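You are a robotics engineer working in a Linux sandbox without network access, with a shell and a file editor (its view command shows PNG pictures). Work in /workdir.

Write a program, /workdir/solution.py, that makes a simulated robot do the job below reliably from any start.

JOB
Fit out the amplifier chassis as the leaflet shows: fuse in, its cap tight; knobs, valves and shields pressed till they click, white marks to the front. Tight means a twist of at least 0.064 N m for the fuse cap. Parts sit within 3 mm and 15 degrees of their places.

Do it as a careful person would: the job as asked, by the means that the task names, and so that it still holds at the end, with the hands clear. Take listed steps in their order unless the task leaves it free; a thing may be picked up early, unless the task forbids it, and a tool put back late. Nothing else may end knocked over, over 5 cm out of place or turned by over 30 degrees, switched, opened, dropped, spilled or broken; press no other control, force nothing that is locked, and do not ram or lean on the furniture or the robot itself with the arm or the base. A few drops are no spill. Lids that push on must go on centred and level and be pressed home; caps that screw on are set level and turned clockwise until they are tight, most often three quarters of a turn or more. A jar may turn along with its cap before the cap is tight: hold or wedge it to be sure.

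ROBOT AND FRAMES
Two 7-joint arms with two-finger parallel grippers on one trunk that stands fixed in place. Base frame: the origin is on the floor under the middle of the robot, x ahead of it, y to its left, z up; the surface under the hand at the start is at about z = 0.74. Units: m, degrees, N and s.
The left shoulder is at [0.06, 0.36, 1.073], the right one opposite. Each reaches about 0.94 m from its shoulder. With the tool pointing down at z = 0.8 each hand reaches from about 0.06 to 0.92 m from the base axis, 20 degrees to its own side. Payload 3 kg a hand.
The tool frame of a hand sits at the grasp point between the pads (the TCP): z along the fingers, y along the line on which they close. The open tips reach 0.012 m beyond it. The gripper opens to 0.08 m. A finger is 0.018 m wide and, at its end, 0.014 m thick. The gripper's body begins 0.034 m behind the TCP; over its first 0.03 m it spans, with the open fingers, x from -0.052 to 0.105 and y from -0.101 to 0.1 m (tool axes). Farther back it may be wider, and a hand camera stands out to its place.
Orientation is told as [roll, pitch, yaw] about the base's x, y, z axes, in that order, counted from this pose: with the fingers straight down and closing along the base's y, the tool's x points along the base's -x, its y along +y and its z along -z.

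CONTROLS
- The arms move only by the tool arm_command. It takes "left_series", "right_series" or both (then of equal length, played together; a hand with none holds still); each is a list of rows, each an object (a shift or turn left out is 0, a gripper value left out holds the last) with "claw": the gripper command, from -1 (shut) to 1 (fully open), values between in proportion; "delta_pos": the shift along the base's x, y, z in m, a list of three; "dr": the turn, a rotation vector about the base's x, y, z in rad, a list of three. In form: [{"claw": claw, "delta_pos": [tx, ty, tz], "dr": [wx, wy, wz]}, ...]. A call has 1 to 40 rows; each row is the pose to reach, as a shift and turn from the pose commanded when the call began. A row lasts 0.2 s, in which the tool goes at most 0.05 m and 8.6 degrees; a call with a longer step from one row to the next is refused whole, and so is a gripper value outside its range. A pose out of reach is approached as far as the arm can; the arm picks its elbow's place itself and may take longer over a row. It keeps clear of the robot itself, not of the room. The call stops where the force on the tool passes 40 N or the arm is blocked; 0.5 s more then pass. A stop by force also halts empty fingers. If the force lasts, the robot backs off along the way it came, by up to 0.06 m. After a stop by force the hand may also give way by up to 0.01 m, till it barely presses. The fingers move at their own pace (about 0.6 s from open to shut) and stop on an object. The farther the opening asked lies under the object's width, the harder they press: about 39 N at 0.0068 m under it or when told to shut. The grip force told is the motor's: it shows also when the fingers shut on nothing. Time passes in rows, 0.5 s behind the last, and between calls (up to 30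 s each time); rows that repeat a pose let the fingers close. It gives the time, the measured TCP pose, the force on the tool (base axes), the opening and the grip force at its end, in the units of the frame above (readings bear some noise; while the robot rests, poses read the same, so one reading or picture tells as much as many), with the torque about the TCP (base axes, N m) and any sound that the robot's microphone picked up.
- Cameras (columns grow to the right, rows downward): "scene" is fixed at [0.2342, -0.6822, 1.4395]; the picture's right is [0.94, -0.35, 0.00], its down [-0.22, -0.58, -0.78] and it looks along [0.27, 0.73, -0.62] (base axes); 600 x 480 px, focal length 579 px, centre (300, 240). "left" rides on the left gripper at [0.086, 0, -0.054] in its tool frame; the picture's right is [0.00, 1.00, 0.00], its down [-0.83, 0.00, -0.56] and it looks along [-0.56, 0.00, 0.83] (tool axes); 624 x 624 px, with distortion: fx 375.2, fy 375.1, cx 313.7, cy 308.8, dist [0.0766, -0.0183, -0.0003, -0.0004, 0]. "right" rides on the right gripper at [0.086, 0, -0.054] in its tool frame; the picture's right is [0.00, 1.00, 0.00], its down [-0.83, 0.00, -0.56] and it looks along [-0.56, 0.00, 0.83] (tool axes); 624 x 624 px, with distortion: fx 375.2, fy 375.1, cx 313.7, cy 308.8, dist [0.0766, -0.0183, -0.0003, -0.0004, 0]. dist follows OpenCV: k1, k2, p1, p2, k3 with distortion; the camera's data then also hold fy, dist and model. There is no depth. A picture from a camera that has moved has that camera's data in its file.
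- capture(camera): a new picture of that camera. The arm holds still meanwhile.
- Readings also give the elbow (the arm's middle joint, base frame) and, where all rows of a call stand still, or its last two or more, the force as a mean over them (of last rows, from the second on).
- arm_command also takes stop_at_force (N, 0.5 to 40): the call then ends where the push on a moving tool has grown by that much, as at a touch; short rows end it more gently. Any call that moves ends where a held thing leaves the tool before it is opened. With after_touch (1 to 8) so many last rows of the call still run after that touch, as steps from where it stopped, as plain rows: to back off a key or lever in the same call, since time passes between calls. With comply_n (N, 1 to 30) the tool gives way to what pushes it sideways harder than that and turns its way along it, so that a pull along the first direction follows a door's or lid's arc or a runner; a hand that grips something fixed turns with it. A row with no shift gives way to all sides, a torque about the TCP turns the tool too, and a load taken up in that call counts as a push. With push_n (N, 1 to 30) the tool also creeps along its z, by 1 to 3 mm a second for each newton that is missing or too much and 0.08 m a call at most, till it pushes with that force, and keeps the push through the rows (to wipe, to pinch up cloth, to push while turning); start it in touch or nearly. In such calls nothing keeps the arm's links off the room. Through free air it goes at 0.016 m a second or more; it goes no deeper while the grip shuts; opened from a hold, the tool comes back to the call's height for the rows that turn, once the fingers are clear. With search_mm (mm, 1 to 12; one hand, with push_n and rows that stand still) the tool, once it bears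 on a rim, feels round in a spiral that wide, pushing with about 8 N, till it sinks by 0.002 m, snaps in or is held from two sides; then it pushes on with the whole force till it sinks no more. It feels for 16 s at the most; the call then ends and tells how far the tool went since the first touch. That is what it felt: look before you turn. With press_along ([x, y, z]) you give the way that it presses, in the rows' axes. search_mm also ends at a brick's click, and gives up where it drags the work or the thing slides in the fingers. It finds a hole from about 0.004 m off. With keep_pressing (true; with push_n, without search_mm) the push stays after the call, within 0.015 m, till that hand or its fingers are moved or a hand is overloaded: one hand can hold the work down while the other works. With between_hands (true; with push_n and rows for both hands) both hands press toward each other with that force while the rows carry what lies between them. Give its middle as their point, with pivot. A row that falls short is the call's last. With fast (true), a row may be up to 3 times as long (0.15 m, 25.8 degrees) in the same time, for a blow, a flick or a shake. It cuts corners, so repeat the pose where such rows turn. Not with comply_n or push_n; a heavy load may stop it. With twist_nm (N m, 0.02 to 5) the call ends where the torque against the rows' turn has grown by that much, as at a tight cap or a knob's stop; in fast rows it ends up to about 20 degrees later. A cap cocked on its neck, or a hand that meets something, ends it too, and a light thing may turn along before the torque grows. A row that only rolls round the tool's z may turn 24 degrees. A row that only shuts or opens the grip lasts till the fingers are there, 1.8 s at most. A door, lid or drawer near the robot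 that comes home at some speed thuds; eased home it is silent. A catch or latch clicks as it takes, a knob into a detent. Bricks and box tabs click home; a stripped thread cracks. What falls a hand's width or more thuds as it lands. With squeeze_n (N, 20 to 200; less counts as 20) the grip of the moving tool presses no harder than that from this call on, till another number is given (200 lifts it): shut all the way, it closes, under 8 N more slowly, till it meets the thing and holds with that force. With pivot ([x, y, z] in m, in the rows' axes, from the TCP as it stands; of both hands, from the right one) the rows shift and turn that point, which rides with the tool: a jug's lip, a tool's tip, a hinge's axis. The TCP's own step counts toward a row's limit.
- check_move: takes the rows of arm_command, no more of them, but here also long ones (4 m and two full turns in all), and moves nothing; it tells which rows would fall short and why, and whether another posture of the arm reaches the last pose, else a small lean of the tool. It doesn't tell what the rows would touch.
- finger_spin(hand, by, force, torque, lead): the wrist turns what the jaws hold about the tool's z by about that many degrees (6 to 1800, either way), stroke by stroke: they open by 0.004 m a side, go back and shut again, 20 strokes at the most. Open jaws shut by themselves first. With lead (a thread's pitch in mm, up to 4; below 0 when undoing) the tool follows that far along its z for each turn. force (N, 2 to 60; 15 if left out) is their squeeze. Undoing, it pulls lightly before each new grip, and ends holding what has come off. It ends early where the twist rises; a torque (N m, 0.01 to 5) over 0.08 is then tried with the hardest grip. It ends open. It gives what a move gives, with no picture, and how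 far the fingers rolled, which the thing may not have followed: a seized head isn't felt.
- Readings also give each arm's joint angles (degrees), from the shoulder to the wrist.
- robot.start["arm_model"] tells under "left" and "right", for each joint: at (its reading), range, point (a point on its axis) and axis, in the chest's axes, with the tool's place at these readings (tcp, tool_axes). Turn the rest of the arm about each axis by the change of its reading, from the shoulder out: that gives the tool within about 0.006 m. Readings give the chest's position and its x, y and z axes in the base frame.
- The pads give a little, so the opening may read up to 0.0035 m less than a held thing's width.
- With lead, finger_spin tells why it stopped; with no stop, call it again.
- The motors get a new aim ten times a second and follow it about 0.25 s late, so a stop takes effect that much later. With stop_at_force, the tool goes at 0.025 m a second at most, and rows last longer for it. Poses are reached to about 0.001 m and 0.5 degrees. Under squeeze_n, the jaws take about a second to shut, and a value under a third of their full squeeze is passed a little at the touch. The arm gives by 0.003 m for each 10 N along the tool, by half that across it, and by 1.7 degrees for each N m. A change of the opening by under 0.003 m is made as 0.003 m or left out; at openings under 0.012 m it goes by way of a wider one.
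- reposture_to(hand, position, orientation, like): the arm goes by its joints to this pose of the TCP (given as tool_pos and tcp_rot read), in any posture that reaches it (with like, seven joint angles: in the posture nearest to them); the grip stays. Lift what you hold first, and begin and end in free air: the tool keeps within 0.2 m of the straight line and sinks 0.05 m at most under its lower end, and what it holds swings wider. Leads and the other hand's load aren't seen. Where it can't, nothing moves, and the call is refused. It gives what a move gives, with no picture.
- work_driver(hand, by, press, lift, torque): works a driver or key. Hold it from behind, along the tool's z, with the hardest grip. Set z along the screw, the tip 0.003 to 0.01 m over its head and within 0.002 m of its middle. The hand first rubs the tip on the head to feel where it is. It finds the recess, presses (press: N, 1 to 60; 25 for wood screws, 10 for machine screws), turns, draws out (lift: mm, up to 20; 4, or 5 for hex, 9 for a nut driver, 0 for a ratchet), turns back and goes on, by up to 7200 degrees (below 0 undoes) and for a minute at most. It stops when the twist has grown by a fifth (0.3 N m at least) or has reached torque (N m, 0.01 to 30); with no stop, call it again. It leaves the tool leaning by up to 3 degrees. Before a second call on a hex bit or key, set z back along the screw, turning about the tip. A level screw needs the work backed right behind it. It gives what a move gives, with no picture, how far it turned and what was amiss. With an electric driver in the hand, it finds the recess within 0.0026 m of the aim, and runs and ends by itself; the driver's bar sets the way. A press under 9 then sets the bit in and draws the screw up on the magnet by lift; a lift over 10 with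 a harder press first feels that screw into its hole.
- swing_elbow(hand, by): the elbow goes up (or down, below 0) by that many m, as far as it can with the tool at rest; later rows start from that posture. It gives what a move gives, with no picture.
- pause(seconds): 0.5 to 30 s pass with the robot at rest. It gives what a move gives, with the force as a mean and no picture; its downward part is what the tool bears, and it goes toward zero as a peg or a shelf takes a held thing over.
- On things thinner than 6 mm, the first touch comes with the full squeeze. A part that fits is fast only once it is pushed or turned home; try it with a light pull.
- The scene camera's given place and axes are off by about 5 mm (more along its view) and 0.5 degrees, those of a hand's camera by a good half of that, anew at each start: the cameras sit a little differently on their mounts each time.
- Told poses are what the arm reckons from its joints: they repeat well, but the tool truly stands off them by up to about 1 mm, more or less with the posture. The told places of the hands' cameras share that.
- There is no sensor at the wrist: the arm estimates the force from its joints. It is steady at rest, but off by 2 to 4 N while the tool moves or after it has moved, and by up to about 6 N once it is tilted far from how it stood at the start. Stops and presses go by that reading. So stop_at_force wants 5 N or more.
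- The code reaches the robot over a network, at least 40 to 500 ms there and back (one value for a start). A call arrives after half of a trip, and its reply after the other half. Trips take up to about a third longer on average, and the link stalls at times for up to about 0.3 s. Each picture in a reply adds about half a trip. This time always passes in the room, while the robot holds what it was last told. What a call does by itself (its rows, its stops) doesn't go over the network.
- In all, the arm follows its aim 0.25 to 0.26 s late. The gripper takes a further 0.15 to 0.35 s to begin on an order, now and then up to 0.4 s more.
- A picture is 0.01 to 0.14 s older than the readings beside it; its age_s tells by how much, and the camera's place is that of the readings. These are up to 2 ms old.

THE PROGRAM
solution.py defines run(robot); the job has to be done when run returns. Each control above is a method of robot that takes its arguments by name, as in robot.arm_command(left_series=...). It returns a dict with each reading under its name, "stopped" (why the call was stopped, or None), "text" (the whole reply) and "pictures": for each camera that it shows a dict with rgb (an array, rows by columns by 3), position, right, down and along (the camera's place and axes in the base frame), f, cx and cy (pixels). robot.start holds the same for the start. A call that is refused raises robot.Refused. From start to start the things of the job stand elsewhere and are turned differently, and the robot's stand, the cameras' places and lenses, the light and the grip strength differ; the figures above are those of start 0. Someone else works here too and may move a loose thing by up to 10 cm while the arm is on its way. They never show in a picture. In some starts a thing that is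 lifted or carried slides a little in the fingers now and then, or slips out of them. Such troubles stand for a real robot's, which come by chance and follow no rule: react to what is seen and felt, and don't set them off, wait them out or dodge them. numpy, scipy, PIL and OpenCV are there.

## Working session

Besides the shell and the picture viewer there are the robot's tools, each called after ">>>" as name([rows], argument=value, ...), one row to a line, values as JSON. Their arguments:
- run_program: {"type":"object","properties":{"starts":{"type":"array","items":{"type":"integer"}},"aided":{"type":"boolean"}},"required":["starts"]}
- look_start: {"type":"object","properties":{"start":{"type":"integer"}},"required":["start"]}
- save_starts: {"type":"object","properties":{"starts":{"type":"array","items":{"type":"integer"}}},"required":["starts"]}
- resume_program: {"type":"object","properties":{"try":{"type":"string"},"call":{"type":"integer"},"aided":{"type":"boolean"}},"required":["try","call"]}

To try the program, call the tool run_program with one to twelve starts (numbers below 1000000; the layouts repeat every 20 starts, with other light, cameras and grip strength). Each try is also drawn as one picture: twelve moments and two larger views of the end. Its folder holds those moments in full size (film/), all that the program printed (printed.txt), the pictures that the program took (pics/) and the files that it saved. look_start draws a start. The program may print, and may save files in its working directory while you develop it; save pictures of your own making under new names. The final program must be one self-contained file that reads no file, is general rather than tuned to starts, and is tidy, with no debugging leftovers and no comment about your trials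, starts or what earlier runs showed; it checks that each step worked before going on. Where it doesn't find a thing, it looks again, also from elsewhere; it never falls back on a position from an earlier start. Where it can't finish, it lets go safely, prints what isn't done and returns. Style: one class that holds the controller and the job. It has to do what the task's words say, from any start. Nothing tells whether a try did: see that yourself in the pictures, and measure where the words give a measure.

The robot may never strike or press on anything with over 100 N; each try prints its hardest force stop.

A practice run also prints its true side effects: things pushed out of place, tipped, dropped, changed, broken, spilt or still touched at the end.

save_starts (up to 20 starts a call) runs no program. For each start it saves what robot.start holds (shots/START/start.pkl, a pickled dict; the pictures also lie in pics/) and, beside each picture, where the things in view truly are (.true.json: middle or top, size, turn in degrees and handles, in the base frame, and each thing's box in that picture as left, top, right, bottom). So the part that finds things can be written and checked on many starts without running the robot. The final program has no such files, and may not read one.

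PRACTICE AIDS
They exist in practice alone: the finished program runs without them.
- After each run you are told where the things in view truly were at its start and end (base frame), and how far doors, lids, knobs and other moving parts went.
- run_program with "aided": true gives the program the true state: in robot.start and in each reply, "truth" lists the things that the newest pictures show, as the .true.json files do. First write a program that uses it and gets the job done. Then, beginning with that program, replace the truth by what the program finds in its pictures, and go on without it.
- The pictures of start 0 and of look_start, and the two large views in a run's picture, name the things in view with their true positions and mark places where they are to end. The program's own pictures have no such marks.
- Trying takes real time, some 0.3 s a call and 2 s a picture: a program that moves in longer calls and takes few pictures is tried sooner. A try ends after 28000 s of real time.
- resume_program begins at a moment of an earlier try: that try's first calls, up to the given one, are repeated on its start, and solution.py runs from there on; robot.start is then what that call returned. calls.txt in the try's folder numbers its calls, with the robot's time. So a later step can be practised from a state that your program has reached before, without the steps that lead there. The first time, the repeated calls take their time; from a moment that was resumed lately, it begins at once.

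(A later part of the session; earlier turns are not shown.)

```bash
cd /workdir && sed -n 1,260p dev/see.py
```

```text
from itertools import combinations
from types import SimpleNamespace as Item

import cv2
import numpy as np
from scipy.optimize import least_squares
from scipy.spatial.transform import Rotation

COARSE, FINE = (3, 3, 2, 2, 1.3, 1.3), (2, 1.3, 1.3, 1.3, 0.8, 0.8, 0.8, 0.8)
UP = np.array([0.0, 0.0, 1.0])
TABLE, BOARD, RACK, PLATE = 0.740, 0.749, 0.763, 0.801
MOUNT = np.array([[0, -0.8258, -0.5640, 0.0863], [1, 0, 0, 0], [0, -0.5640, 0.8258, -0.0545], [0, 0, 0, 1]])
SHAFTS = [(-0.055, y) for y in (0.11, 0.055, 0.0, -0.055)]
SMALL_SOCKETS = [(-0.006, y) for y in (0.0, 0.055, 0.11)]
LARGE_SOCKETS = [(0.048, y) for y in (-0.052, 0.058, 0.003)]
HOLDER = (-0.006, -0.075)
TICKS = np.array([(x - gap, y, 0.8017) for row, gap in ((SHAFTS, 0.0165), (SMALL_SOCKETS, 0.0172), (LARGE_SOCKETS, 0.02305)) for x, y in row])


def upright(place, heading=0.0):
    pose = np.eye(4)
    pose[:3, :3], pose[:3, 3] = Rotation.from_euler("z", heading, degrees=True).as_matrix(), place
    return pose


def carry(pose, points):
    return np.asarray(points) @ np.swapaxes(pose[..., :3, :3], -1, -2) + pose[..., None, :3, 3]


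def grid(*spans):
    return np.stack(np.meshgrid(*spans, indexing="ij"), -1)


def lathe(outline, count=16):
    return np.array([(r * np.cos(a), r * np.sin(a), h) for r, h in outline for a in np.arange(count) * 2 * np.pi / count])


def block(*spans):
    return grid(*spans).reshape(-1, 3)


def post(place, radius, top):
    return lathe([(radius, PLATE), (radius, top)]) + (*place, 0)


FITTINGS = ([block((0.02, 0.076), (-0.155, -0.085), (PLATE, 0.863)), block((0.026, 0.072), (0.096, 0.153), (PLATE, 0.851)),
             post(HOLDER, 0.008, 0.821), post((-0.034, -0.128), 0.006, 0.811)] + [post(p, 0.004, 0.817) for p in SHAFTS] + [post(p, 0.0075, 0.804) for p in SHAFTS]
            + [post(p, 0.0125, 0.810) for p in SMALL_SOCKETS] + [post(p, 0.018, 0.814) for p in LARGE_SOCKETS])
LABELS = [block((x - 0.003, x + 0.003), span, [PLATE]) for x, span in ((-0.0665, (-0.152, -0.112)), (-0.055, (-0.097, -0.068)), (-0.055, (-0.042, -0.014)),
                                                                   (-0.055, (0.02, 0.04)), (-0.055, (0.075, 0.095)), (-0.008, (-0.123, -0.088)))]
CASE = block((-0.08, 0.08), (-0.16, 0.16), (BOARD, PLATE))
BENCH = [block((-0.23, 0.5), (-0.8, 0.8), (0.7, TABLE)), block((-0.185, 0.105), (-0.35, 0.35), (TABLE, BOARD)),
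         block((-0.15, 0.04), (-0.246, -0.21), (BOARD, 0.762)), block((-0.15, 0.01), (0.212, 0.238), (BOARD, 0.759)),
         block((-0.14, -0.11), (-0.32, -0.29), (BOARD, 0.765))]
WORKPLACE = ((-0.23, 0.125), (-0.48, 0.48))
RACKS = {"rectifier": ((-0.15, 0.04), (-0.238, -0.218)), "power valve": ((-0.15, 0.04), (-0.238, -0.218)),
         "small valve": ((-0.15, 0.01), (0.215, 0.235)), "fuse": ((-0.135, -0.115), (-0.315, -0.295))}


def shape(outline, skins, rims, marks=(), holes=(), discs=()):
    """Probes on a turned part, from its outline (radius, height in mm; from the foot to the top)."""
    nodes = np.array(outline, float) / 1000
    runs = np.diff(nodes, axis=0)
    sizes = np.linalg.norm(runs, axis=1)
    normals = runs[:, ::-1] * (1, -1) / sizes[:, None]
    radius, length = nodes.max(0)
    step = np.sqrt(radius * length) / 8
    sides, rings, paint, faces = [], [], [], []
    for k, (run, size, normal, skin) in enumerate(zip(runs, sizes, normals, skins.split())):
        n = int(size / step + 1)
        if normal[0] > 0.2:
            sides += [(*(nodes[k] + run * (i + 0.5) / n), *normal, side, size / n) for i in range(n) for side in (-1, 1)]
        if k:
            n = max(int(2 * np.pi * nodes[k, 0] / step), 12)
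            rings += [(*nodes[k], *normals[k - 1], *normal, 2 * np.pi * (i + 0.5) / n, 2 * np.pi * nodes[k, 0] / n, k in rims, k in holes) for i in range(n)]
        n = int(size / step / 2 + 1)
        for r, h in nodes[k] + run * (np.arange(n)[:, None] + 0.5) / n:
            m = max(int(np.pi * r / step), 6)
            faces += [(r, h, *normal, a, 2 * np.pi * r / m * size / n, list(SKINS).index(skin))
                      for a in 2 * np.pi * ((np.arange(m) + 0.5) / m - 0.5) if abs(a) < 1.57 or abs(normal[1]) > 0.1]
    for r, h in np.array(discs, float).reshape(-1, 2) / 1000:
        rings += [(r, h, 1, 0, 1, 0, a, r * 0.3, 1, 0) for a in np.arange(-1.35, 1.4, 0.3)]
    for width, line in marks:
        line, half = np.array(line, float) / 1000, width / 2000
        for k, (a, b) in enumerate(zip(line, line[1:])):
            size = np.linalg.norm(b - a)
            n, (dr, dh) = int(size / step * 1.5 + 1), (b - a) / size
            paint += [(r, side * half, h, side * dr, 0, side * dh, dh, 0, -dr, size / n)
                      for r, h in a + (b - a) * (np.arange(n)[:, None] + 0.5) / n for side in (-1, 1)]
            paint += [(r, 0, h, 0, side, 0, dh, 0, -dr, 2 * half) for (r, h), side, end in ((a, 1, k == 0), (b, -1, k == len(line) - 2)) if end]
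    return dict(radius=radius, length=length, step=step, hull=lathe([(radius, h) for h in np.linspace(0, length, 5)]), marked=bool(marks),
                sides=np.array(sides).T, rings=np.array(rings, float).T, faces=np.array(faces).T, paint=np.array(paint).reshape(-1, 10))


# Ranges of warmth and of lightness, both counted from the board's, and how much a match tells.
SKINS = {"black": (-0.7, -0.15, -9, 0.2, 1), "red": (0.42, 9, -9, 9, 1), "white": (-0.7, -0.17, 0, 9, 1), "steel": (-0.7, -0.15, -0.6, 9, 1),
         "chrome": (-0.75, -0.15, -9, 9, 1), "glass": (-0.8, -0.08, -9, 9, 0.7), "hole": (-9, 9, -9, -0.7, 1)}
KNOB = dict(outline=[(0, 0), (10.8, 0), (10.8, 13.5), (9.1, 17), (0, 17)], rims=(1, 2, 3),
            marks=[(2.25, [(9.9, 17.3), (0.15, 17.3)]), (2.35, [(11, 0.35), (11, 14.3)])])
KINDS = {
    "black knob": Item(**shape(skins="black black black black", **KNOB)),
    "red knob": Item(**shape(skins="red red red red", **KNOB)),
    "fuse": Item(**shape([(0, 0), (2.8, 0), (2.8, 5.8), (2.8, 26), (2.8, 31.8), (0, 31.8)], "steel steel glass steel steel", (1, 2, 3, 4))),
    "fuse cap": Item(**shape([(0, 0.3), (7, 0.3), (10.5, 0.3), (10.5, 21.5), (9.8, 23.6), (0, 23.6)], "hole white white white white", (1, 2, 3, 4), holes=(1,))),
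    "small valve": Item(**shape([(0, 8.5), (10.25, 8.5), (10.25, 41.4), (10.25, 48), (9.1, 51.5), (5.75, 53.5), (0, 53.5)], "glass glass chrome chrome chrome chrome", (1,),
                                [(2.4, [(10.6, 10.25), (10.6, 47.3), (8.8, 52), (2.85, 54.7)])], discs=[(8.75, 15.65), (8.75, 41.4)])),
    "shield": Item(**shape([(0, 0), (12.6, 0), (13.45, 0), (13.45, 58), (12, 61), (5.9, 61), (0, 61)], "hole steel glass steel steel hole", (1, 2, 4, 5), holes=(1, 5))),
    "rectifier": Item(**shape([(0, 10.3), (15.3, 10.3), (15.5, 33), (13.3, 34.5), (13.3, 73.7), (10.95, 80), (5.85, 82.4), (0, 83)], "red red red glass chrome chrome chrome", (1, 2),
                              [(2.4, [(13.4, 36.65), (13.4, 74.7), (11.4, 80.5), (3.9, 83.45)]), (3.4, [(16.1, 11.5), (16.1, 29.2)])], discs=[(11.55, 42.1), (11.55, 69.45)])),
    "power valve": Item(**shape([(0, 10), (15.3, 10), (15.5, 32.75), (14.9, 34.25), (14.9, 89.35), (12.4, 95.35), (7.2, 98.3), (0, 99)], "black black black glass chrome chrome chrome", (1, 2),
                                [(2.4, [(15.1, 34.85), (15.1, 88.9), (12.7, 95.5), (4.1, 99.3)]), (3.4, [(16.1, 10.65), (16.1, 26.25)])], discs=[(12, 43.2), (12, 81.25)])),
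}


# How each part is handled: the grip's height above its foot and the opening read there, the foot's height in a rack,
# on meeting its seat, when it is let go and at home, and its places in the leaflet's order.
for name, grip, width, racked, rim, release, home, places in (
        ("black knob", 0.017, 0.0211, None, 0.815, 0.805, 0.804, SHAFTS[:3]),
        ("red knob", 0.017, 0.0211, None, 0.815, 0.805, 0.804, SHAFTS[3:]),
        ("fuse", 0.031, 0.005, 0.749, 0.821, 0.805, 0.801, [HOLDER]),
        ("fuse cap", 0.021, 0.020, None, 0.821, 0.816, 0.813, [HOLDER]),
        ("small valve", 0.045, 0.0201, 0.752, 0.810, 0.804, 0.803, SMALL_SOCKETS),
        ("shield", 0.054, 0.0286, None, 0.810, 0.802, 0.801, SMALL_SOCKETS),
        ("rectifier", 0.071, 0.0258, 0.7505, 0.814, 0.804, 0.803, LARGE_SOCKETS[:1]),
        ("power valve", 0.087, 0.0289, 0.7505, 0.814, 0.804, 0.803, LARGE_SOCKETS[1:])):
    vars(KINDS[name]).update(grip=grip, width=width, racked=racked, rim=rim, release=release, home=home, places=places)


def make_view(picture, opening):
    left, _, right = np.linalg.svd(np.array([picture["right"], picture["down"], picture["along"]], float).T)
    told = upright(picture["position"])
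    told[:3, :3] = left @ right
    view = Item(rgb=picture["rgb"].astype(np.float32), told=told, pose=told, tool=told @ np.linalg.inv(MOUNT), blurred={},
                focal=np.array([picture["f"], picture.get("fy", picture["f"])]), centre=np.array([picture["cx"], picture["cy"]]),
                dist=np.array(picture.get("dist", np.zeros(5)), float), opening=opening)
    return mounted(view, np.zeros(6))


def mounted(view, lens):
    shift = upright(lens[:3])
    shift[:3, :3] = Rotation.from_rotvec(lens[3:]).as_matrix()
    view.pose = view.told @ shift
    view.eye = view.pose[:3, 3]
    return view


def project(view, points):
    local = (points - view.eye) @ view.pose[:3, :3]
    depth = np.maximum(local[..., 2], 1e-3)
    x, y = local[..., 0] / depth, local[..., 1] / depth
    r2 = np.minimum(x * x + y * y, 2.0)
    k1, k2, p1, p2, k3 = view.dist
    gain = 1 + r2 * (k1 + r2 * (k2 + r2 * k3)) + 2 * (p1 * y + p2 * x)
    return np.stack([x * gain + p2 * r2, y * gain + p1 * r2], -1) * view.focal + view.centre


def sample(image, pixels):
    count = pixels.size // 2
    rows = np.zeros((count // 256 + 1, 256, 2), np.float32)
    rows.reshape(-1, 2)[:count] = pixels.reshape(-1, 2)
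    return cv2.remap(image, rows, None, cv2.INTER_LINEAR).reshape(-1, *image.shape[2:])[:count].reshape(pixels.shape[:-1] + image.shape[2:])


def uncovered(view, solids, margin=7):
    mask = np.ones(view.rgb.shape[:2], np.float32)
    for solid in solids:
        if ((solid - view.eye) @ view.pose[:3, 2]).min() > 0.01:
            cv2.fillConvexPoly(mask, cv2.convexHull(project(view, solid).round().astype(np.int32)), 0)
    return cv2.GaussianBlur(cv2.erode(mask, np.ones((margin, margin)), borderValue=0), (0, 0), 1)


def mask_fingers(view):
    pad = block((-0.009, 0.009), (0, 0.0145), (-0.005, 0.012))
    link = np.array([(x, y, z) for x in (-0.0105, 0.0105) for y, z in ((0.007, 0), (0.0145, 0), (0.016, -0.022), (0.027, -0.018), (0.016, -0.045), (0.027, -0.045))])
    view.free = uncovered(view, [carry(view.tool, (piece + (0, view.opening / 2, 0)) * (1, side, 1)) for side in (-1, 1) for piece in (pad, link)], 7 if view.opening > 0.01 else 1)
    view.free[-30:] = 0


def classify(view, frame):
    """Tells for each pixel how well it fits each skin; the board and the chassis give the white balance."""
    red, green, blue = cv2.split(np.log(cv2.GaussianBlur(view.rgb, (0, 0), 1.2) + 8))
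    red = np.where(red > np.log(252), np.maximum(red, 1.6 * green - 0.6 * blue), red)
    tint = cv2.merge([1.5 * red - green - 0.5 * blue, 0.53 * red - green + 0.47 * blue, green])
    spots = block(np.arange(-0.18, 0.1, 0.005), np.arange(-0.345, 0.345, 0.005), [BOARD])
    plate = (np.abs(spots[:, :2]) < (0.08, 0.16)).all(1)
    spots[plate, 2] = PLATE
    pixels = project(view, carry(frame, spots))
    found = sample(tint, pixels) - np.outer(plate, (-0.97, -0.19, 0.09))
    usable = (sample(view.free, pixels) > 0.9) & (np.abs(found[:, 0] - 0.54) < 0.2)
    warmth, purple, light = cv2.split(tint - np.float32(np.median(found[usable], 0) if usable.sum() > 30 else (0.54, 0, 4.5)))
    view.skins = [weight * np.clip(np.min([(warmth - a) / 0.06, (b - warmth) / 0.06, (light - c) / 0.25, (d - light) / 0.25, (purple + 0.06) / 0.03], 0), -1, 1)
                  for a, b, c, d, weight in SKINS.values()]


def facing(poses, eye):
    local = np.einsum("ki,kij->kj", eye - poses[:, :3, 3], poses[:, :3, :3])
    return local, np.hypot(local[:, :1], local[:, 1:2]) + 1e-9, np.arctan2(local[:, 1:2], local[:, :1])


def visible(view, points, pixels):
    return sample(view.free, pixels) * (points[..., 2] > level(view.ground, points) - 0.005)


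def face_evidence(view, kind, poses):
    """How well the part's faces fit the picture's colours at each pose: marks from -1 to 1 and their weights."""
    local, away, bearing = facing(poses, view.eye)
    r, h, nr, nh, angle, area, skin = kind.faces
    seen = np.maximum(nr * (away * np.cos(angle) - r) + nh * (local[:, 2:] - h), 0) / np.hypot(away, local[:, 2:] - h)
    c, s = np.cos(bearing + angle), np.sin(bearing + angle)
    points = carry(poses, np.stack([r * c, r * s, h + 0 * c], -1))
    pixels = project(view, points)
    skyward = np.maximum(nr * (c * poses[:, 2, :1] + s * poses[:, 2, 1:2]) + nh * poses[:, 2, 2:3], 0)
    marks = np.zeros_like(seen)
    for k in np.unique(skin):
        marks[:, skin == k] = sample(view.skins[int(k)], pixels[:, skin == k])
    return marks, area * seen * (0.3 + 0.7 * skyward) / 0.002 * visible(view, points, pixels)


def edge_probes(kind, poses, eye, paint):
    """Points, tangents, lengths and expected contrast of the part's outline, rims and white mark, as seen from the eye."""
    local, away, bearing = facing(poses, eye)
    r, h, nr, nh, side, size = kind.sides
    cosine = (r * nr + (h - local[:, 2:]) * nh) / (away * nr)
    angle = bearing + side * np.arccos(np.clip(cosine, -1, 1))
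    c, s = np.cos(angle), np.sin(angle)
    groups = [(np.stack([r * c, r * s, h + 0 * c], -1), np.stack([-nh * c, -nh * s, nr + 0 * c], -1), size * (np.abs(cosine) < 1), 0 * c)]
    r, h, nr, nh, mr, mh, angle, size, rim, hole = kind.rings
    below, above = [n * (away * np.cos(angle) - r) + m * (local[:, 2:] - h) > 0 for n, m in ((nr, nh), (mr, mh))]
    c, s = np.cos(bearing + angle), np.sin(bearing + angle)
    groups.append((np.stack([r * c, r * s, h + 0 * c], -1), np.stack([-s, c, 0 * c], -1), size * np.where(rim > 0, below | above, below != above), 0 * c - hole * np.sign(nh)))
    if paint and kind.marked:
        sight = local[:, None] - kind.paint[:, :3]
        seen = np.clip(2.5 * (sight * kind.paint[:, 6:9]).sum(-1) / np.linalg.norm(sight, axis=-1) - 0.3, 0, 1)
        groups.append((kind.paint[:, :3] + 0 * sight, kind.paint[:, 3:6] + 0 * sight, 2 * kind.paint[:, 9] * seen, 1 + 0 * seen))
    points, tangents, lengths, signs = (np.concatenate(group, 1) for group in zip(*groups))
    return carry(poses, points), tangents @ poses[:, :3, :3].transpose(0, 2, 1), lengths, signs


def edge_evidence(view, kind, poses, blur, paint=True):
    """How much contrast the picture has across the part's edges at each pose: marks from -0.9 to 2 and their weights."""
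    points, tangents, lengths, signs = edge_probes(kind, poses, view.eye, paint)
    pixels = project(view, points)
    run = project(view, points + tangents * 0.001) - pixels
    scale = np.linalg.norm(run, axis=-1) + 1e-9
    across = run[..., ::-1] * (1, -1) * (1.2 * blur / scale[..., None])
    if blur not in view.blurred:
        view.blurred[blur] = cv2.GaussianBlur(view.rgb, (0, 0), blur)
    step = sample(view.blurred[blur], pixels + across) - sample(view.blurred[blur], pixels - across)
    contrast = np.where(signs != 0, np.maximum(signs * step[..., 1:].mean(-1), 0), np.sqrt((step * step).mean(-1)))
    shortening = scale * ((points - view.eye) @ view.pose[:3, 2]) / view.focal[0] / 0.001
    return np.log1p(np.minimum(contrast, 60) / 3) - 0.9, lengths * np.clip(shortening, 0, 1) * visible(view, points, pixels)


def agreement(views, kind, poses, blur, paint=True, faces=True):
    """The evidence for each pose in mm of edge, and how much of the part was there to be seen."""
    total, seen = np.zeros(len(poses)), np.zeros(len(poses))
    for view in views:
        shown = (np.abs(project(view, middle(kind, poses)) - view.centre) < 380).all(1)
        if shown.any():
            for marks, weights in [edge_evidence(view, kind, poses[shown], blur, paint)] + [face_evidence(view, kind, poses[shown]) for _ in range(faces)]:
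```

```bash
cd /workdir && sed -n 260,510p dev/see.py
```

```text
            for marks, weights in [edge_evidence(view, kind, poses[shown], blur, paint)] + [face_evidence(view, kind, poses[shown]) for _ in range(faces)]:
                total[shown] += 1000 * (marks * weights).sum(1)
                seen[shown] += 1000 * weights.sum(1)
    return total, seen


def quality(views, kind, poses, blur=1.3, **terms):
    total, seen = agreement(views, kind, poses, blur, **terms)
    return total / (seen + 10)


def climb(score, spread, blurs, count=60):
    """Maximises score(offsets, blur) by resampling round the best trials, on ever sharper pictures."""
    random = np.random.default_rng(0)
    best, root = np.zeros(len(spread)), np.diag(spread)
    for blur in blurs:
        noise = random.standard_normal((count // 2, len(best))) @ root
        trials = best + np.vstack([noise, -noise])
        steps = trials[np.argsort(-score(trials, blur))[:count // 6]] - best
        root = np.linalg.cholesky(0.7 * steps.T @ steps / len(steps) + 0.3 * root.T @ root).T
        best = best + steps.mean(0)
    return best


def nudged(pose, offsets, pivot, axes=np.eye(3)):
    """The pose shifted along (mm) and leaned about (degrees) the given axes, then spun about its own; pivot is a height on the part."""
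    offsets = np.atleast_2d(offsets)
    poses = np.tile(pose, (len(offsets), 1, 1))
    lean, spin = Rotation.from_rotvec(offsets[:, 3:6] @ axes.T, degrees=True), Rotation.from_rotvec(offsets[:, 6:] * UP, degrees=True)
    poses[:, :3, :3] = lean.as_matrix() @ pose[:3, :3] @ spin.as_matrix()
    poses[:, :3, 3] += offsets[:, :3] @ axes.T / 1000 + pivot * (pose[:3, 2] - poses[:, :3, 2])
    return poses


def refine(views, kind, pose, spread, blurs, pivot=None, axes=np.eye(3), stiffness=1.0, **terms):
    pivot = kind.length / 2 if pivot is None else pivot
    spread = np.array(spread, float) + 1e-3

    def score(offsets, blur):
        return agreement(views, kind, nudged(pose, offsets, pivot, axes), blur, **terms)[0] - stiffness * ((offsets / spread) ** 2).sum(1)

    return nudged(pose, climb(score, spread, blurs), pivot, axes)[0]


def find_mark(views, kind, pose, stiffness=0.0):
    spins = np.arange(-180, 180, 3)
    poses = nudged(pose, np.outer(spins, np.eye(7)[6]), 0)
    return poses[(agreement(views, kind, poses, 1.3, faces=False)[0] - stiffness * np.abs(spins)).argmax()]


def wrap(angle):
    return (angle + 180) % 360 - 180


def relief(solids, margin=0.0):
    """A map of the solids' tops, one cell a millimetre, with the solids grown by the margin."""
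    tops = np.zeros((1300, 1800), np.float32)
    for solid in sorted(solids, key=lambda solid: solid[:, 2].max()):
        corners = cv2.convexHull(((solid[:, 1::-1] + (0.9, 0)) * 1000).round().astype(np.int32))
        top = float(solid[:, 2].max() + (margin if np.ptp(solid[:, 0]) < 0.12 else min(margin, 0.002)))
        cv2.fillConvexPoly(tops, corners, top)
        cv2.polylines(tops, [corners], True, top, max(int(2000 * margin), 1))
    return tops


def level(tops, points):
    cells = np.clip(((points[..., :2] + (0, 0.9)) * 1000).round().astype(int), 0, np.array(tops.shape) - 1)
    return tops[cells[..., 0], cells[..., 1]]


def attitude(pose):
    return "standing" if pose[2, 2] > 0.7 else "inverted" if pose[2, 2] < -0.7 else "lying"


def lying(heading):
    pose = upright(np.zeros(3), heading)
    return pose[:, [2, 1, 0, 3]] * (-1, 1, 1, 1)


def guesses(views, kind, ground, spots, attitudes):
    """For each attitude, the poses in which the part could rest at these spots and which the pictures' colours support."""
    likeness = [np.max([view.skins[int(k)] for k in np.unique(kind.faces[6])], 0) * view.free for view in views]

    def votes(points):
        return sum(sample(image, project(view, points)) for view, image in zip(views, likeness))

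    spots = np.c_[spots, level(ground, spots)]
    spots = spots[(spots[:, 2] > 0) & (spots[:, 2] < PLATE + 0.025)]
    for way in attitudes:
        if way == "lying":
            stations = np.linspace(0.1, 0.9, 7)[:, None] * kind.length * UP
            middles = spots[np.maximum(votes(spots + kind.radius * UP), votes(spots + (kind.radius + 0.01) * UP)) > 0.2]
            poses = np.array([lying(heading) for heading in range(0, 360, 15)])[None].repeat(len(middles), 0)
            poses[..., :3, 3] = middles[:, None] - poses[..., :3, 2] * kind.length / 2
            poses = poses.reshape(-1, 4, 4)
            poses[:, 2, 3] = np.quantile(level(ground, carry(poses, stations)), 0.8, axis=1) + kind.radius
            poses = poses[poses[:, 2, 3] < PLATE + 0.04]
            yield poses[np.argsort(-votes(carry(poses, stations)).sum(1))[:1200]]
        else:
            feet = spots.copy()
            if kind.racked and way == "standing":
                feet[np.abs(spots[:, 2] - RACK) < 0.006, 2] = kind.racked
            feet = feet[votes(feet + 0.95 * kind.length * UP) > 0.5]
            poses = np.tile(np.diag([1.0, 1, 1, 1] if way == "standing" else [1.0, -1, -1, 1]), (len(feet), 1, 1))
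            poses[:, :3, 3] = feet + (way == "inverted") * kind.length * UP
            yield poses


def middle(kind, pose):
    return pose[..., :3, 3] + pose[..., :3, 2] * kind.length / 2


def proposals(views, name, ground, frame, anywhere, count):
    """The best fitting poses of this kind of part: where and how such parts are laid out, or anywhere on the bench and any way up."""
    kind = KINDS[name]
    spans = WORKPLACE if anywhere else RACKS.get(name, WORKPLACE)
    spots = carry(frame, block(*[np.arange(a, b, max(0.3 * kind.radius, 0.0015)) for a, b in spans], [0]))[:, :2]
    spots = spots if anywhere else spots[level(ground, spots) < PLATE - 0.01]
    attitudes = ("standing", "lying", "inverted")[:(2 if name == "fuse" else 3) if anywhere else 1 if kind.marked or kind.racked else 2]
    for poses in filter(len, guesses(views, kind, ground, spots, attitudes)):
        scores = np.concatenate([agreement(views, kind, poses[k:k + 200], 2, paint=False)[0] for k in range(0, len(poses), 200)])
        for _ in range(count):
            best = poses[scores.argmax()]
            if scores.max() <= 0:
                break
            scores[np.linalg.norm(middle(kind, poses) - middle(kind, best), axis=1) < max(2 * kind.radius, 0.01)] = 0
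            spread = (2, 2, 2, 6, 6, 6, 0) if attitude(best) == "lying" else (1.5, 1.5, 0, 0, 0, 0, 0)
            yield Item(name=name, kind=kind, pose=refine(views, kind, best, spread, (2, 2, 2, 1.3, 1.3, 1.3), paint=False, stiffness=3))


def masked(views, solids):
    return [Item(**{**vars(view), "free": view.free * uncovered(view, solids)}) for view in views]


def solid(part):
    return carry(part.pose, part.kind.hull)


def detect(views, names, ground, frame, anywhere):
    """Picks parts of these names one by one, each time the one that best explains what is left in the pictures."""
    names, found = list(names), []
    pool = [part for name in dict.fromkeys(names) for part in proposals(views, name, ground, frame, anywhere, names.count(name) + 2)]
    while True:
        for part in pool:
            part.score, part.seen = np.ravel(agreement(views, part.kind, part.pose[None], 1.3, paint=False))
        pool = [part for part in pool if part.name in names and part.score > 0.3 * part.seen + 30]
        if not pool:
            return found + (detect(views, names, ground, frame, anywhere) if found and names else [])
        pool.sort(key=lambda part: part.score ** 2 / part.seen)
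        found.append(pool.pop())
        names.remove(found[-1].name)
        views = masked(views, [solid(found[-1])])


def observe(views, part, spread):
    """Fits a resting part to the pictures, which end is which and white mark included, and tells how well it fits."""
    kind, way = part.kind, attitude(part.pose)
    freedom = np.array((1, 1, 0.3, 2, 2, 2, 0) if way == "lying" else (1, 1, 0, 0, 0, 0, 0))
    poses = [part.pose]
    if part.name != "fuse" and not (kind.marked and way == "standing"):
        poses.append(part.pose @ upright(kind.length * UP) * (1, -1, -1, 1))
    poses = np.array([refine(views, kind, pose, spread * freedom, COARSE, paint=False) for pose in poses])
    pose = poses[(quality(views, kind, poses, paint=False) - 0.05 * np.arange(len(poses))).argmax()]
    if kind.marked:
        pose = find_mark(views, kind, pose)
    part.pose = refine(views, kind, pose, 0.8 * freedom + 3 * np.eye(7)[6], FINE, faces=False)
    return quality(views, kind, part.pose[None])[0]


def jaw_axes(view):
    across = view.tool[:3, 1]
    return np.c_[np.cross(across, UP), across, UP]


def track_held(view, kind, pose):
    """Where the part sits in the fingers now: it may have slid down, spun and tipped between the pads."""
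    axes, pivot = jaw_axes(view), (view.tool[:3, 3] - pose[:3, 3]) @ pose[:3, 2]
    pose = refine([view], kind, pose, (0.2, 0.2, 0, 0, 0, 0, 0), FINE[3:], pivot, axes, paint=False, faces=False)
    drops, spin = np.arange(3, min(1000 * (pivot - kind.length) - 10, -5), -0.75), 0
    for leans, paint in (([0], False), (np.arange(-21, 22, 1.5), True)):
        slips = np.zeros((len(drops) * len(leans), 7))
        slips[:, [2, 4, 6]] = block(drops, leans, [spin])
        doubt = (slips != 0) @ (0, 0, 0.05, 0, 0.1, 0, 0) + np.abs(slips) @ (0, 0, 0.002, 0, 0.004, 0, 0)
        slip = slips[(quality([view], kind, nudged(pose, slips, pivot, axes), 1, paint=paint, faces=False) - doubt).argmax()]
        if kind.marked:
            slips = slip * (1, 1, 1, 1, 1, 1, 0) + np.outer(np.arange(-90, 91, 3), np.eye(7)[6])
            slip = slips[(agreement([view], kind, nudged(pose, slips, pivot, axes), 1.3, faces=False)[0] - 0.7 * np.abs(slips[:, 6])).argmax()]
            spin = slip[6]
    spread = (0.2, 0.2, 0, 0, 0, 0, 1) + (slip != 0) * (0, 0, 0.4, 0, 0.7, 0, 1)
    return refine([view], kind, nudged(pose, slip, pivot, axes)[0], spread, FINE[3:], pivot, axes, faces=False)


def find_chassis(views):
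    """The chassis' frame to about a centimetre, from the pattern of its teal top, and the score of that match."""
    xs, ys = np.arange(0.15, 1.05, 0.002), np.arange(-0.6, 0.6, 0.002)
    teal, count = 0, 0
    for view in views:
        red, green, blue = cv2.split(np.log(cv2.GaussianBlur(view.rgb, (0, 0), 1) + 10))
        pixels = project(view, grid(xs, ys, [PLATE])[:, :, 0])
        teal = teal + sample(np.clip(4 * (green + blue) - 8 * red - 0.8, -1, 1), pixels)
        count = count + sample(np.ones_like(red), pixels)
    matches = []
    for turn in range(-30, 31, 3):
        spots = grid(*[np.arange(-100, 101) * 0.002] * 2) @ upright(UP, turn)[:2, :2]
        holes = level(FITTING_TOPS, spots + (0.5, 0)) > 0
        top = (np.abs(spots) < (0.078, 0.155)).all(-1) & ~holes
        match = cv2.filter2D(teal / np.maximum(count, 1), -1, np.float32(top / top.sum() - holes / holes.sum()), borderType=cv2.BORDER_CONSTANT)
        i, j = np.unravel_index(match.argmax(), match.shape)
        matches.append((match[i, j], xs[i], ys[j], turn))
    score, x, y, turn = max(matches)
    return upright((x, y, 0), turn), score


def find_ticks(view, frame, reach):
    """The white ticks in front of the shafts and sockets: rows of place on the chassis and pixel."""
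    step, found = 0.00025, []
    template = cv2.GaussianBlur(np.pad(np.ones((25, 11), np.float32), ((6, 6), (9, 9))), (0, 0), 1.6)
    n = int(reach / step)
    for tick in TICKS:
        pixels = project(view, carry(frame, tick + step * grid(np.arange(-18 - n, 19 + n), np.arange(-14 - n, 15 + n), [0])[:, :, 0]))
        match = cv2.matchTemplate(sample(view.rgb, pixels)[..., 0].copy(), template, cv2.TM_CCOEFF_NORMED)
        i, j = np.unravel_index(match.argmax(), match.shape)
        if match[i, j] > 0.85 and 0 < i < 2 * n and 0 < j < 2 * n and sample(view.free, pixels[i + 18, j + 14]) > 0.9:
            peak = [k - n + (a - c) / (a + c - 2 * b) / 2 for k, (a, b, c) in ((i, match[i - 1:i + 2, j]), (j, match[i, j - 1:j + 2]))]
            found.append((*tick, *project(view, carry(frame, [tick + step * np.r_[peak, 0]]))[0]))
    return np.array(found).reshape(-1, 5)


def calibrate(views, frame, lens, trust, reach):
    """Fits the chassis' frame, and the camera's seat on its mount as far as it isn't trusted yet, to the ticks; tells how many agree."""
    def unpack(x):
        return frame @ upright((*x[:2] / 1000, 0), x[2]), lens + (1 - trust) * x[3:] / 1000

    def errors(x):
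        moved, seat = unpack(x)
        misfits = [project(mounted(view, seat), carry(moved, ticks[:, :3])) - ticks[:, 3:] for view, ticks in zip(views, seen)]
        return np.r_[2 * np.concatenate(misfits).ravel(), x / (10, 10, 0.5 if trust else 10, 4, 4, 4, 8, 8, 8)]

    x = np.zeros(9)
    for span in (reach, 0.002):
        seen = [find_ticks(mounted(view, unpack(x)[1]), unpack(x)[0], span) for view in views]
        x = least_squares(errors, x, loss="soft_l1").x
    return *unpack(x), int((np.abs(errors(x)[:-9]).reshape(-1, 2).max(1) < 4).sum())


FITTING_TOPS = relief([fitting + (0.5, 0, 0) for fitting in FITTINGS + [post(SHAFTS[3], 0.013, PLATE)]])
```

```bash
cd /workdir && sed -n 312,323p dev/act.py; ls; ls tries 2>/dev/null | tail -20; cat dev/lg.py dev/rl.py dev/p1.py
```

```text
        self.loose = [part for part in self.loose if observe(views, part, 2) > 0.3]
        mirages = [a for a, b in combinations(self.mirages, 2) if np.linalg.norm(middle(a.kind, a.pose) - middle(b.kind, b.pose)) < 0.015]
        for anywhere in (False, True):
            known = self.loose + self.fitted
            missing = [name for name, kind in KINDS.items() for _ in kind.places[sum(part.name == name for part in known):]]
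            covered = [carry(self.chassis, piece) for piece in FITTINGS + LABELS] + [solid(part) for part in known + mirages]
            found = detect(masked(views, covered), missing, views[0].ground, self.bench, anywhere) if missing else []
            for part in found:
                observe(views, part, 1)
            self.loose += found

    def search(self, name):
dev
pics
runs
shots
solution.py
start0
truth_all.py
import sys,re,glob
# lg.py run step [all]
f=glob.glob(f'runs/{sys.argv[1]}*/log.txt')[0] if '/' not in sys.argv[1] else sys.argv[1]
steps=re.split(r'(?m)^(?===)',open(f).read())
for n in sys.argv[2].split(','):
    for l in steps[int(n)].split('\n'):
        if 'all' not in sys.argv:
            if l.startswith('    t=') and not re.search(r'stop_at|push_n|NOT|heard',l): continue
            if 'observe x6' in l or 'observe x10' in l or 'observe x4' in l: continue
            if l.startswith('    picture'): print('p'+l.split()[1],end=''); continue
        l=re.sub(r"the force on the tool changed.*","",l); l=l.replace("'press_along': [0, 0, -1], ","").replace('stop_at_force','stop').replace(' foot shift','').replace('true tilt','T').replace('-0.0 ','0 ').replace('.0 ',' ')
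        print(re.sub(r' +',' ',l)[:210])
import sys,glob,pickle; sys.path.insert(0,'dev')
from core import *
from data import draw, sheet, NAMES
def rload(run,n):
    f=glob.glob(f'runs/{run}*/v{n:03d}.pkl')[0]; d=pickle.load(open(f,'rb')); d['pic']['rgb']=cv2.imdecode(d['pic']['rgb'],1)
    v=make_view(d['pic'],d['w']); mask_fingers(mounted(v,d['lens'])); v.meta=d
    v.ground=relief([carry(d['bench'],s) for s in BENCH]+[carry(d['chassis'],s) for s in [CASE]+FITTINGS]); classify(v,d['chassis']); return v
def count(run): return len(glob.glob(f'runs/{run}*/v[0-9]*.pkl'))
import sys,glob,json,time,pickle; sys.path.insert(0,'dev')
from core import *
from data import NAMES
cv2.setNumThreads(1)
def pp(pose): return f"[{' '.join(f'{1000*v:.0f}' for v in pose[:3])}|{pose[4]:.0f} {pose[5]:.0f}]"
class R:
    start={h+k:v for h in SHOULDERS for k,v in (("_tool_pos",PARKED[h][:3]),("_tcp_rot",np.zeros(3)))}
def scene(l,head):
    T=[]
    for f in glob.glob(f'shots/{l}/pics/*.true.json'):
        d=json.load(open(f)); d=d if isinstance(d,list) else d.get('things',d)
        T+=[t for t in d if not any(t['name']==o['name'] and np.linalg.norm(np.subtract(t['centre'],o['centre']))<0.005 for o in T)]
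    me=Fitter(R); me.reachable=lambda *a:True; me.unwind=lambda h:False
    c=[t for t in T if 'chassis' in t['name']][0]['centre']; me.chassis=me.bench=upright((*c[:2],0))
    for t in T:
        if t['name'] in NAMES:
            n=NAMES[t['name']]; k=KINDS[n]
            if t['tilt']>45: p=lying(head); p[:3,3]=np.array(t['centre'])-p[:3,2]*k.length/2
            else: p=upright((*t['centre'][:2],t['foot_top_z'][0]),t['yaw']-90)
            me.loose.append(Item(name=n,kind=k,pose=p))
    return me
def play(me,name,place,only=None):
    out=[]; t0=time.time()
    parts=[p for p in me.loose if p.name==name]
    if not parts: return
    part=me.search(name)
    if only is None or attitude(part.pose)!='standing':
        for _ in range(4):
            tr=me.plan(part,place)
            if not tr: out.append('NONE'); break
            out.append(f"{tr.hand[0]} {tr.cost:.1f} {pp(tr.take)}>{pp(tr.put)}")
            part.pose=matrix(tr.put)@tr.grip
            if tr.final: break
            if tr.way=='standing': part.pose=upright(np.r_[part.pose[:2,3],level(relief(me.fixed()),part.pose[:3,3])],heading(part.pose[:3,0]))
        if tr and name!='fuse':
            me.aim[tr.hand]=tr.put; me.held=None
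            k=part.kind
            st=me.stance(tr.hand,me.seat(place,k.home+k.grip),0,0.029,6,part) if name=='fuse cap' else me.stance(tr.hand,me.seat(place,k.release+k.length),0.013,0,0,part)
            if st is None or st[4]: out.append('stance '+('NONE' if st is None else pp(st)))
        if len(out)>1 or not tr or tr.cost>3.5 or name=='rectifier': print('  ',name,place,f'{time.time()-t0:.0f}s',' ; '.join(out),flush=True)
    part.pose=upright(me.seat(place,part.kind.home),180); me.forget(part); me.fitted.append(part)
if __name__=='__main__':
  for l in map(int,sys.argv[2:]):
    for i,head in enumerate(map(float,sys.argv[1].split(','))):
        me=scene(l,head)
        if i and all(attitude(p.pose)=='standing' for p in me.loose): break
        print('layout',l,me.chassis[:2,3],head,len(me.loose),flush=True)
        for name,k in KINDS.items():
            for place in k.places: play(me,name,place,i or None)
```

```bash
cd /workdir && ls runs | tail -12; for r in 028_182 028_183 028_187 028_189; do ls -d runs/*${r#028_}*; done; 
```

```text
023_start144
024_start160
024_start176
025_start176
026_start176
027_start160
028_start182
028_start183
028_start187
028_start189
028_start191
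028_start195
runs/028_start182
runs/028_start183
runs/028_start187
runs/028_start189
```

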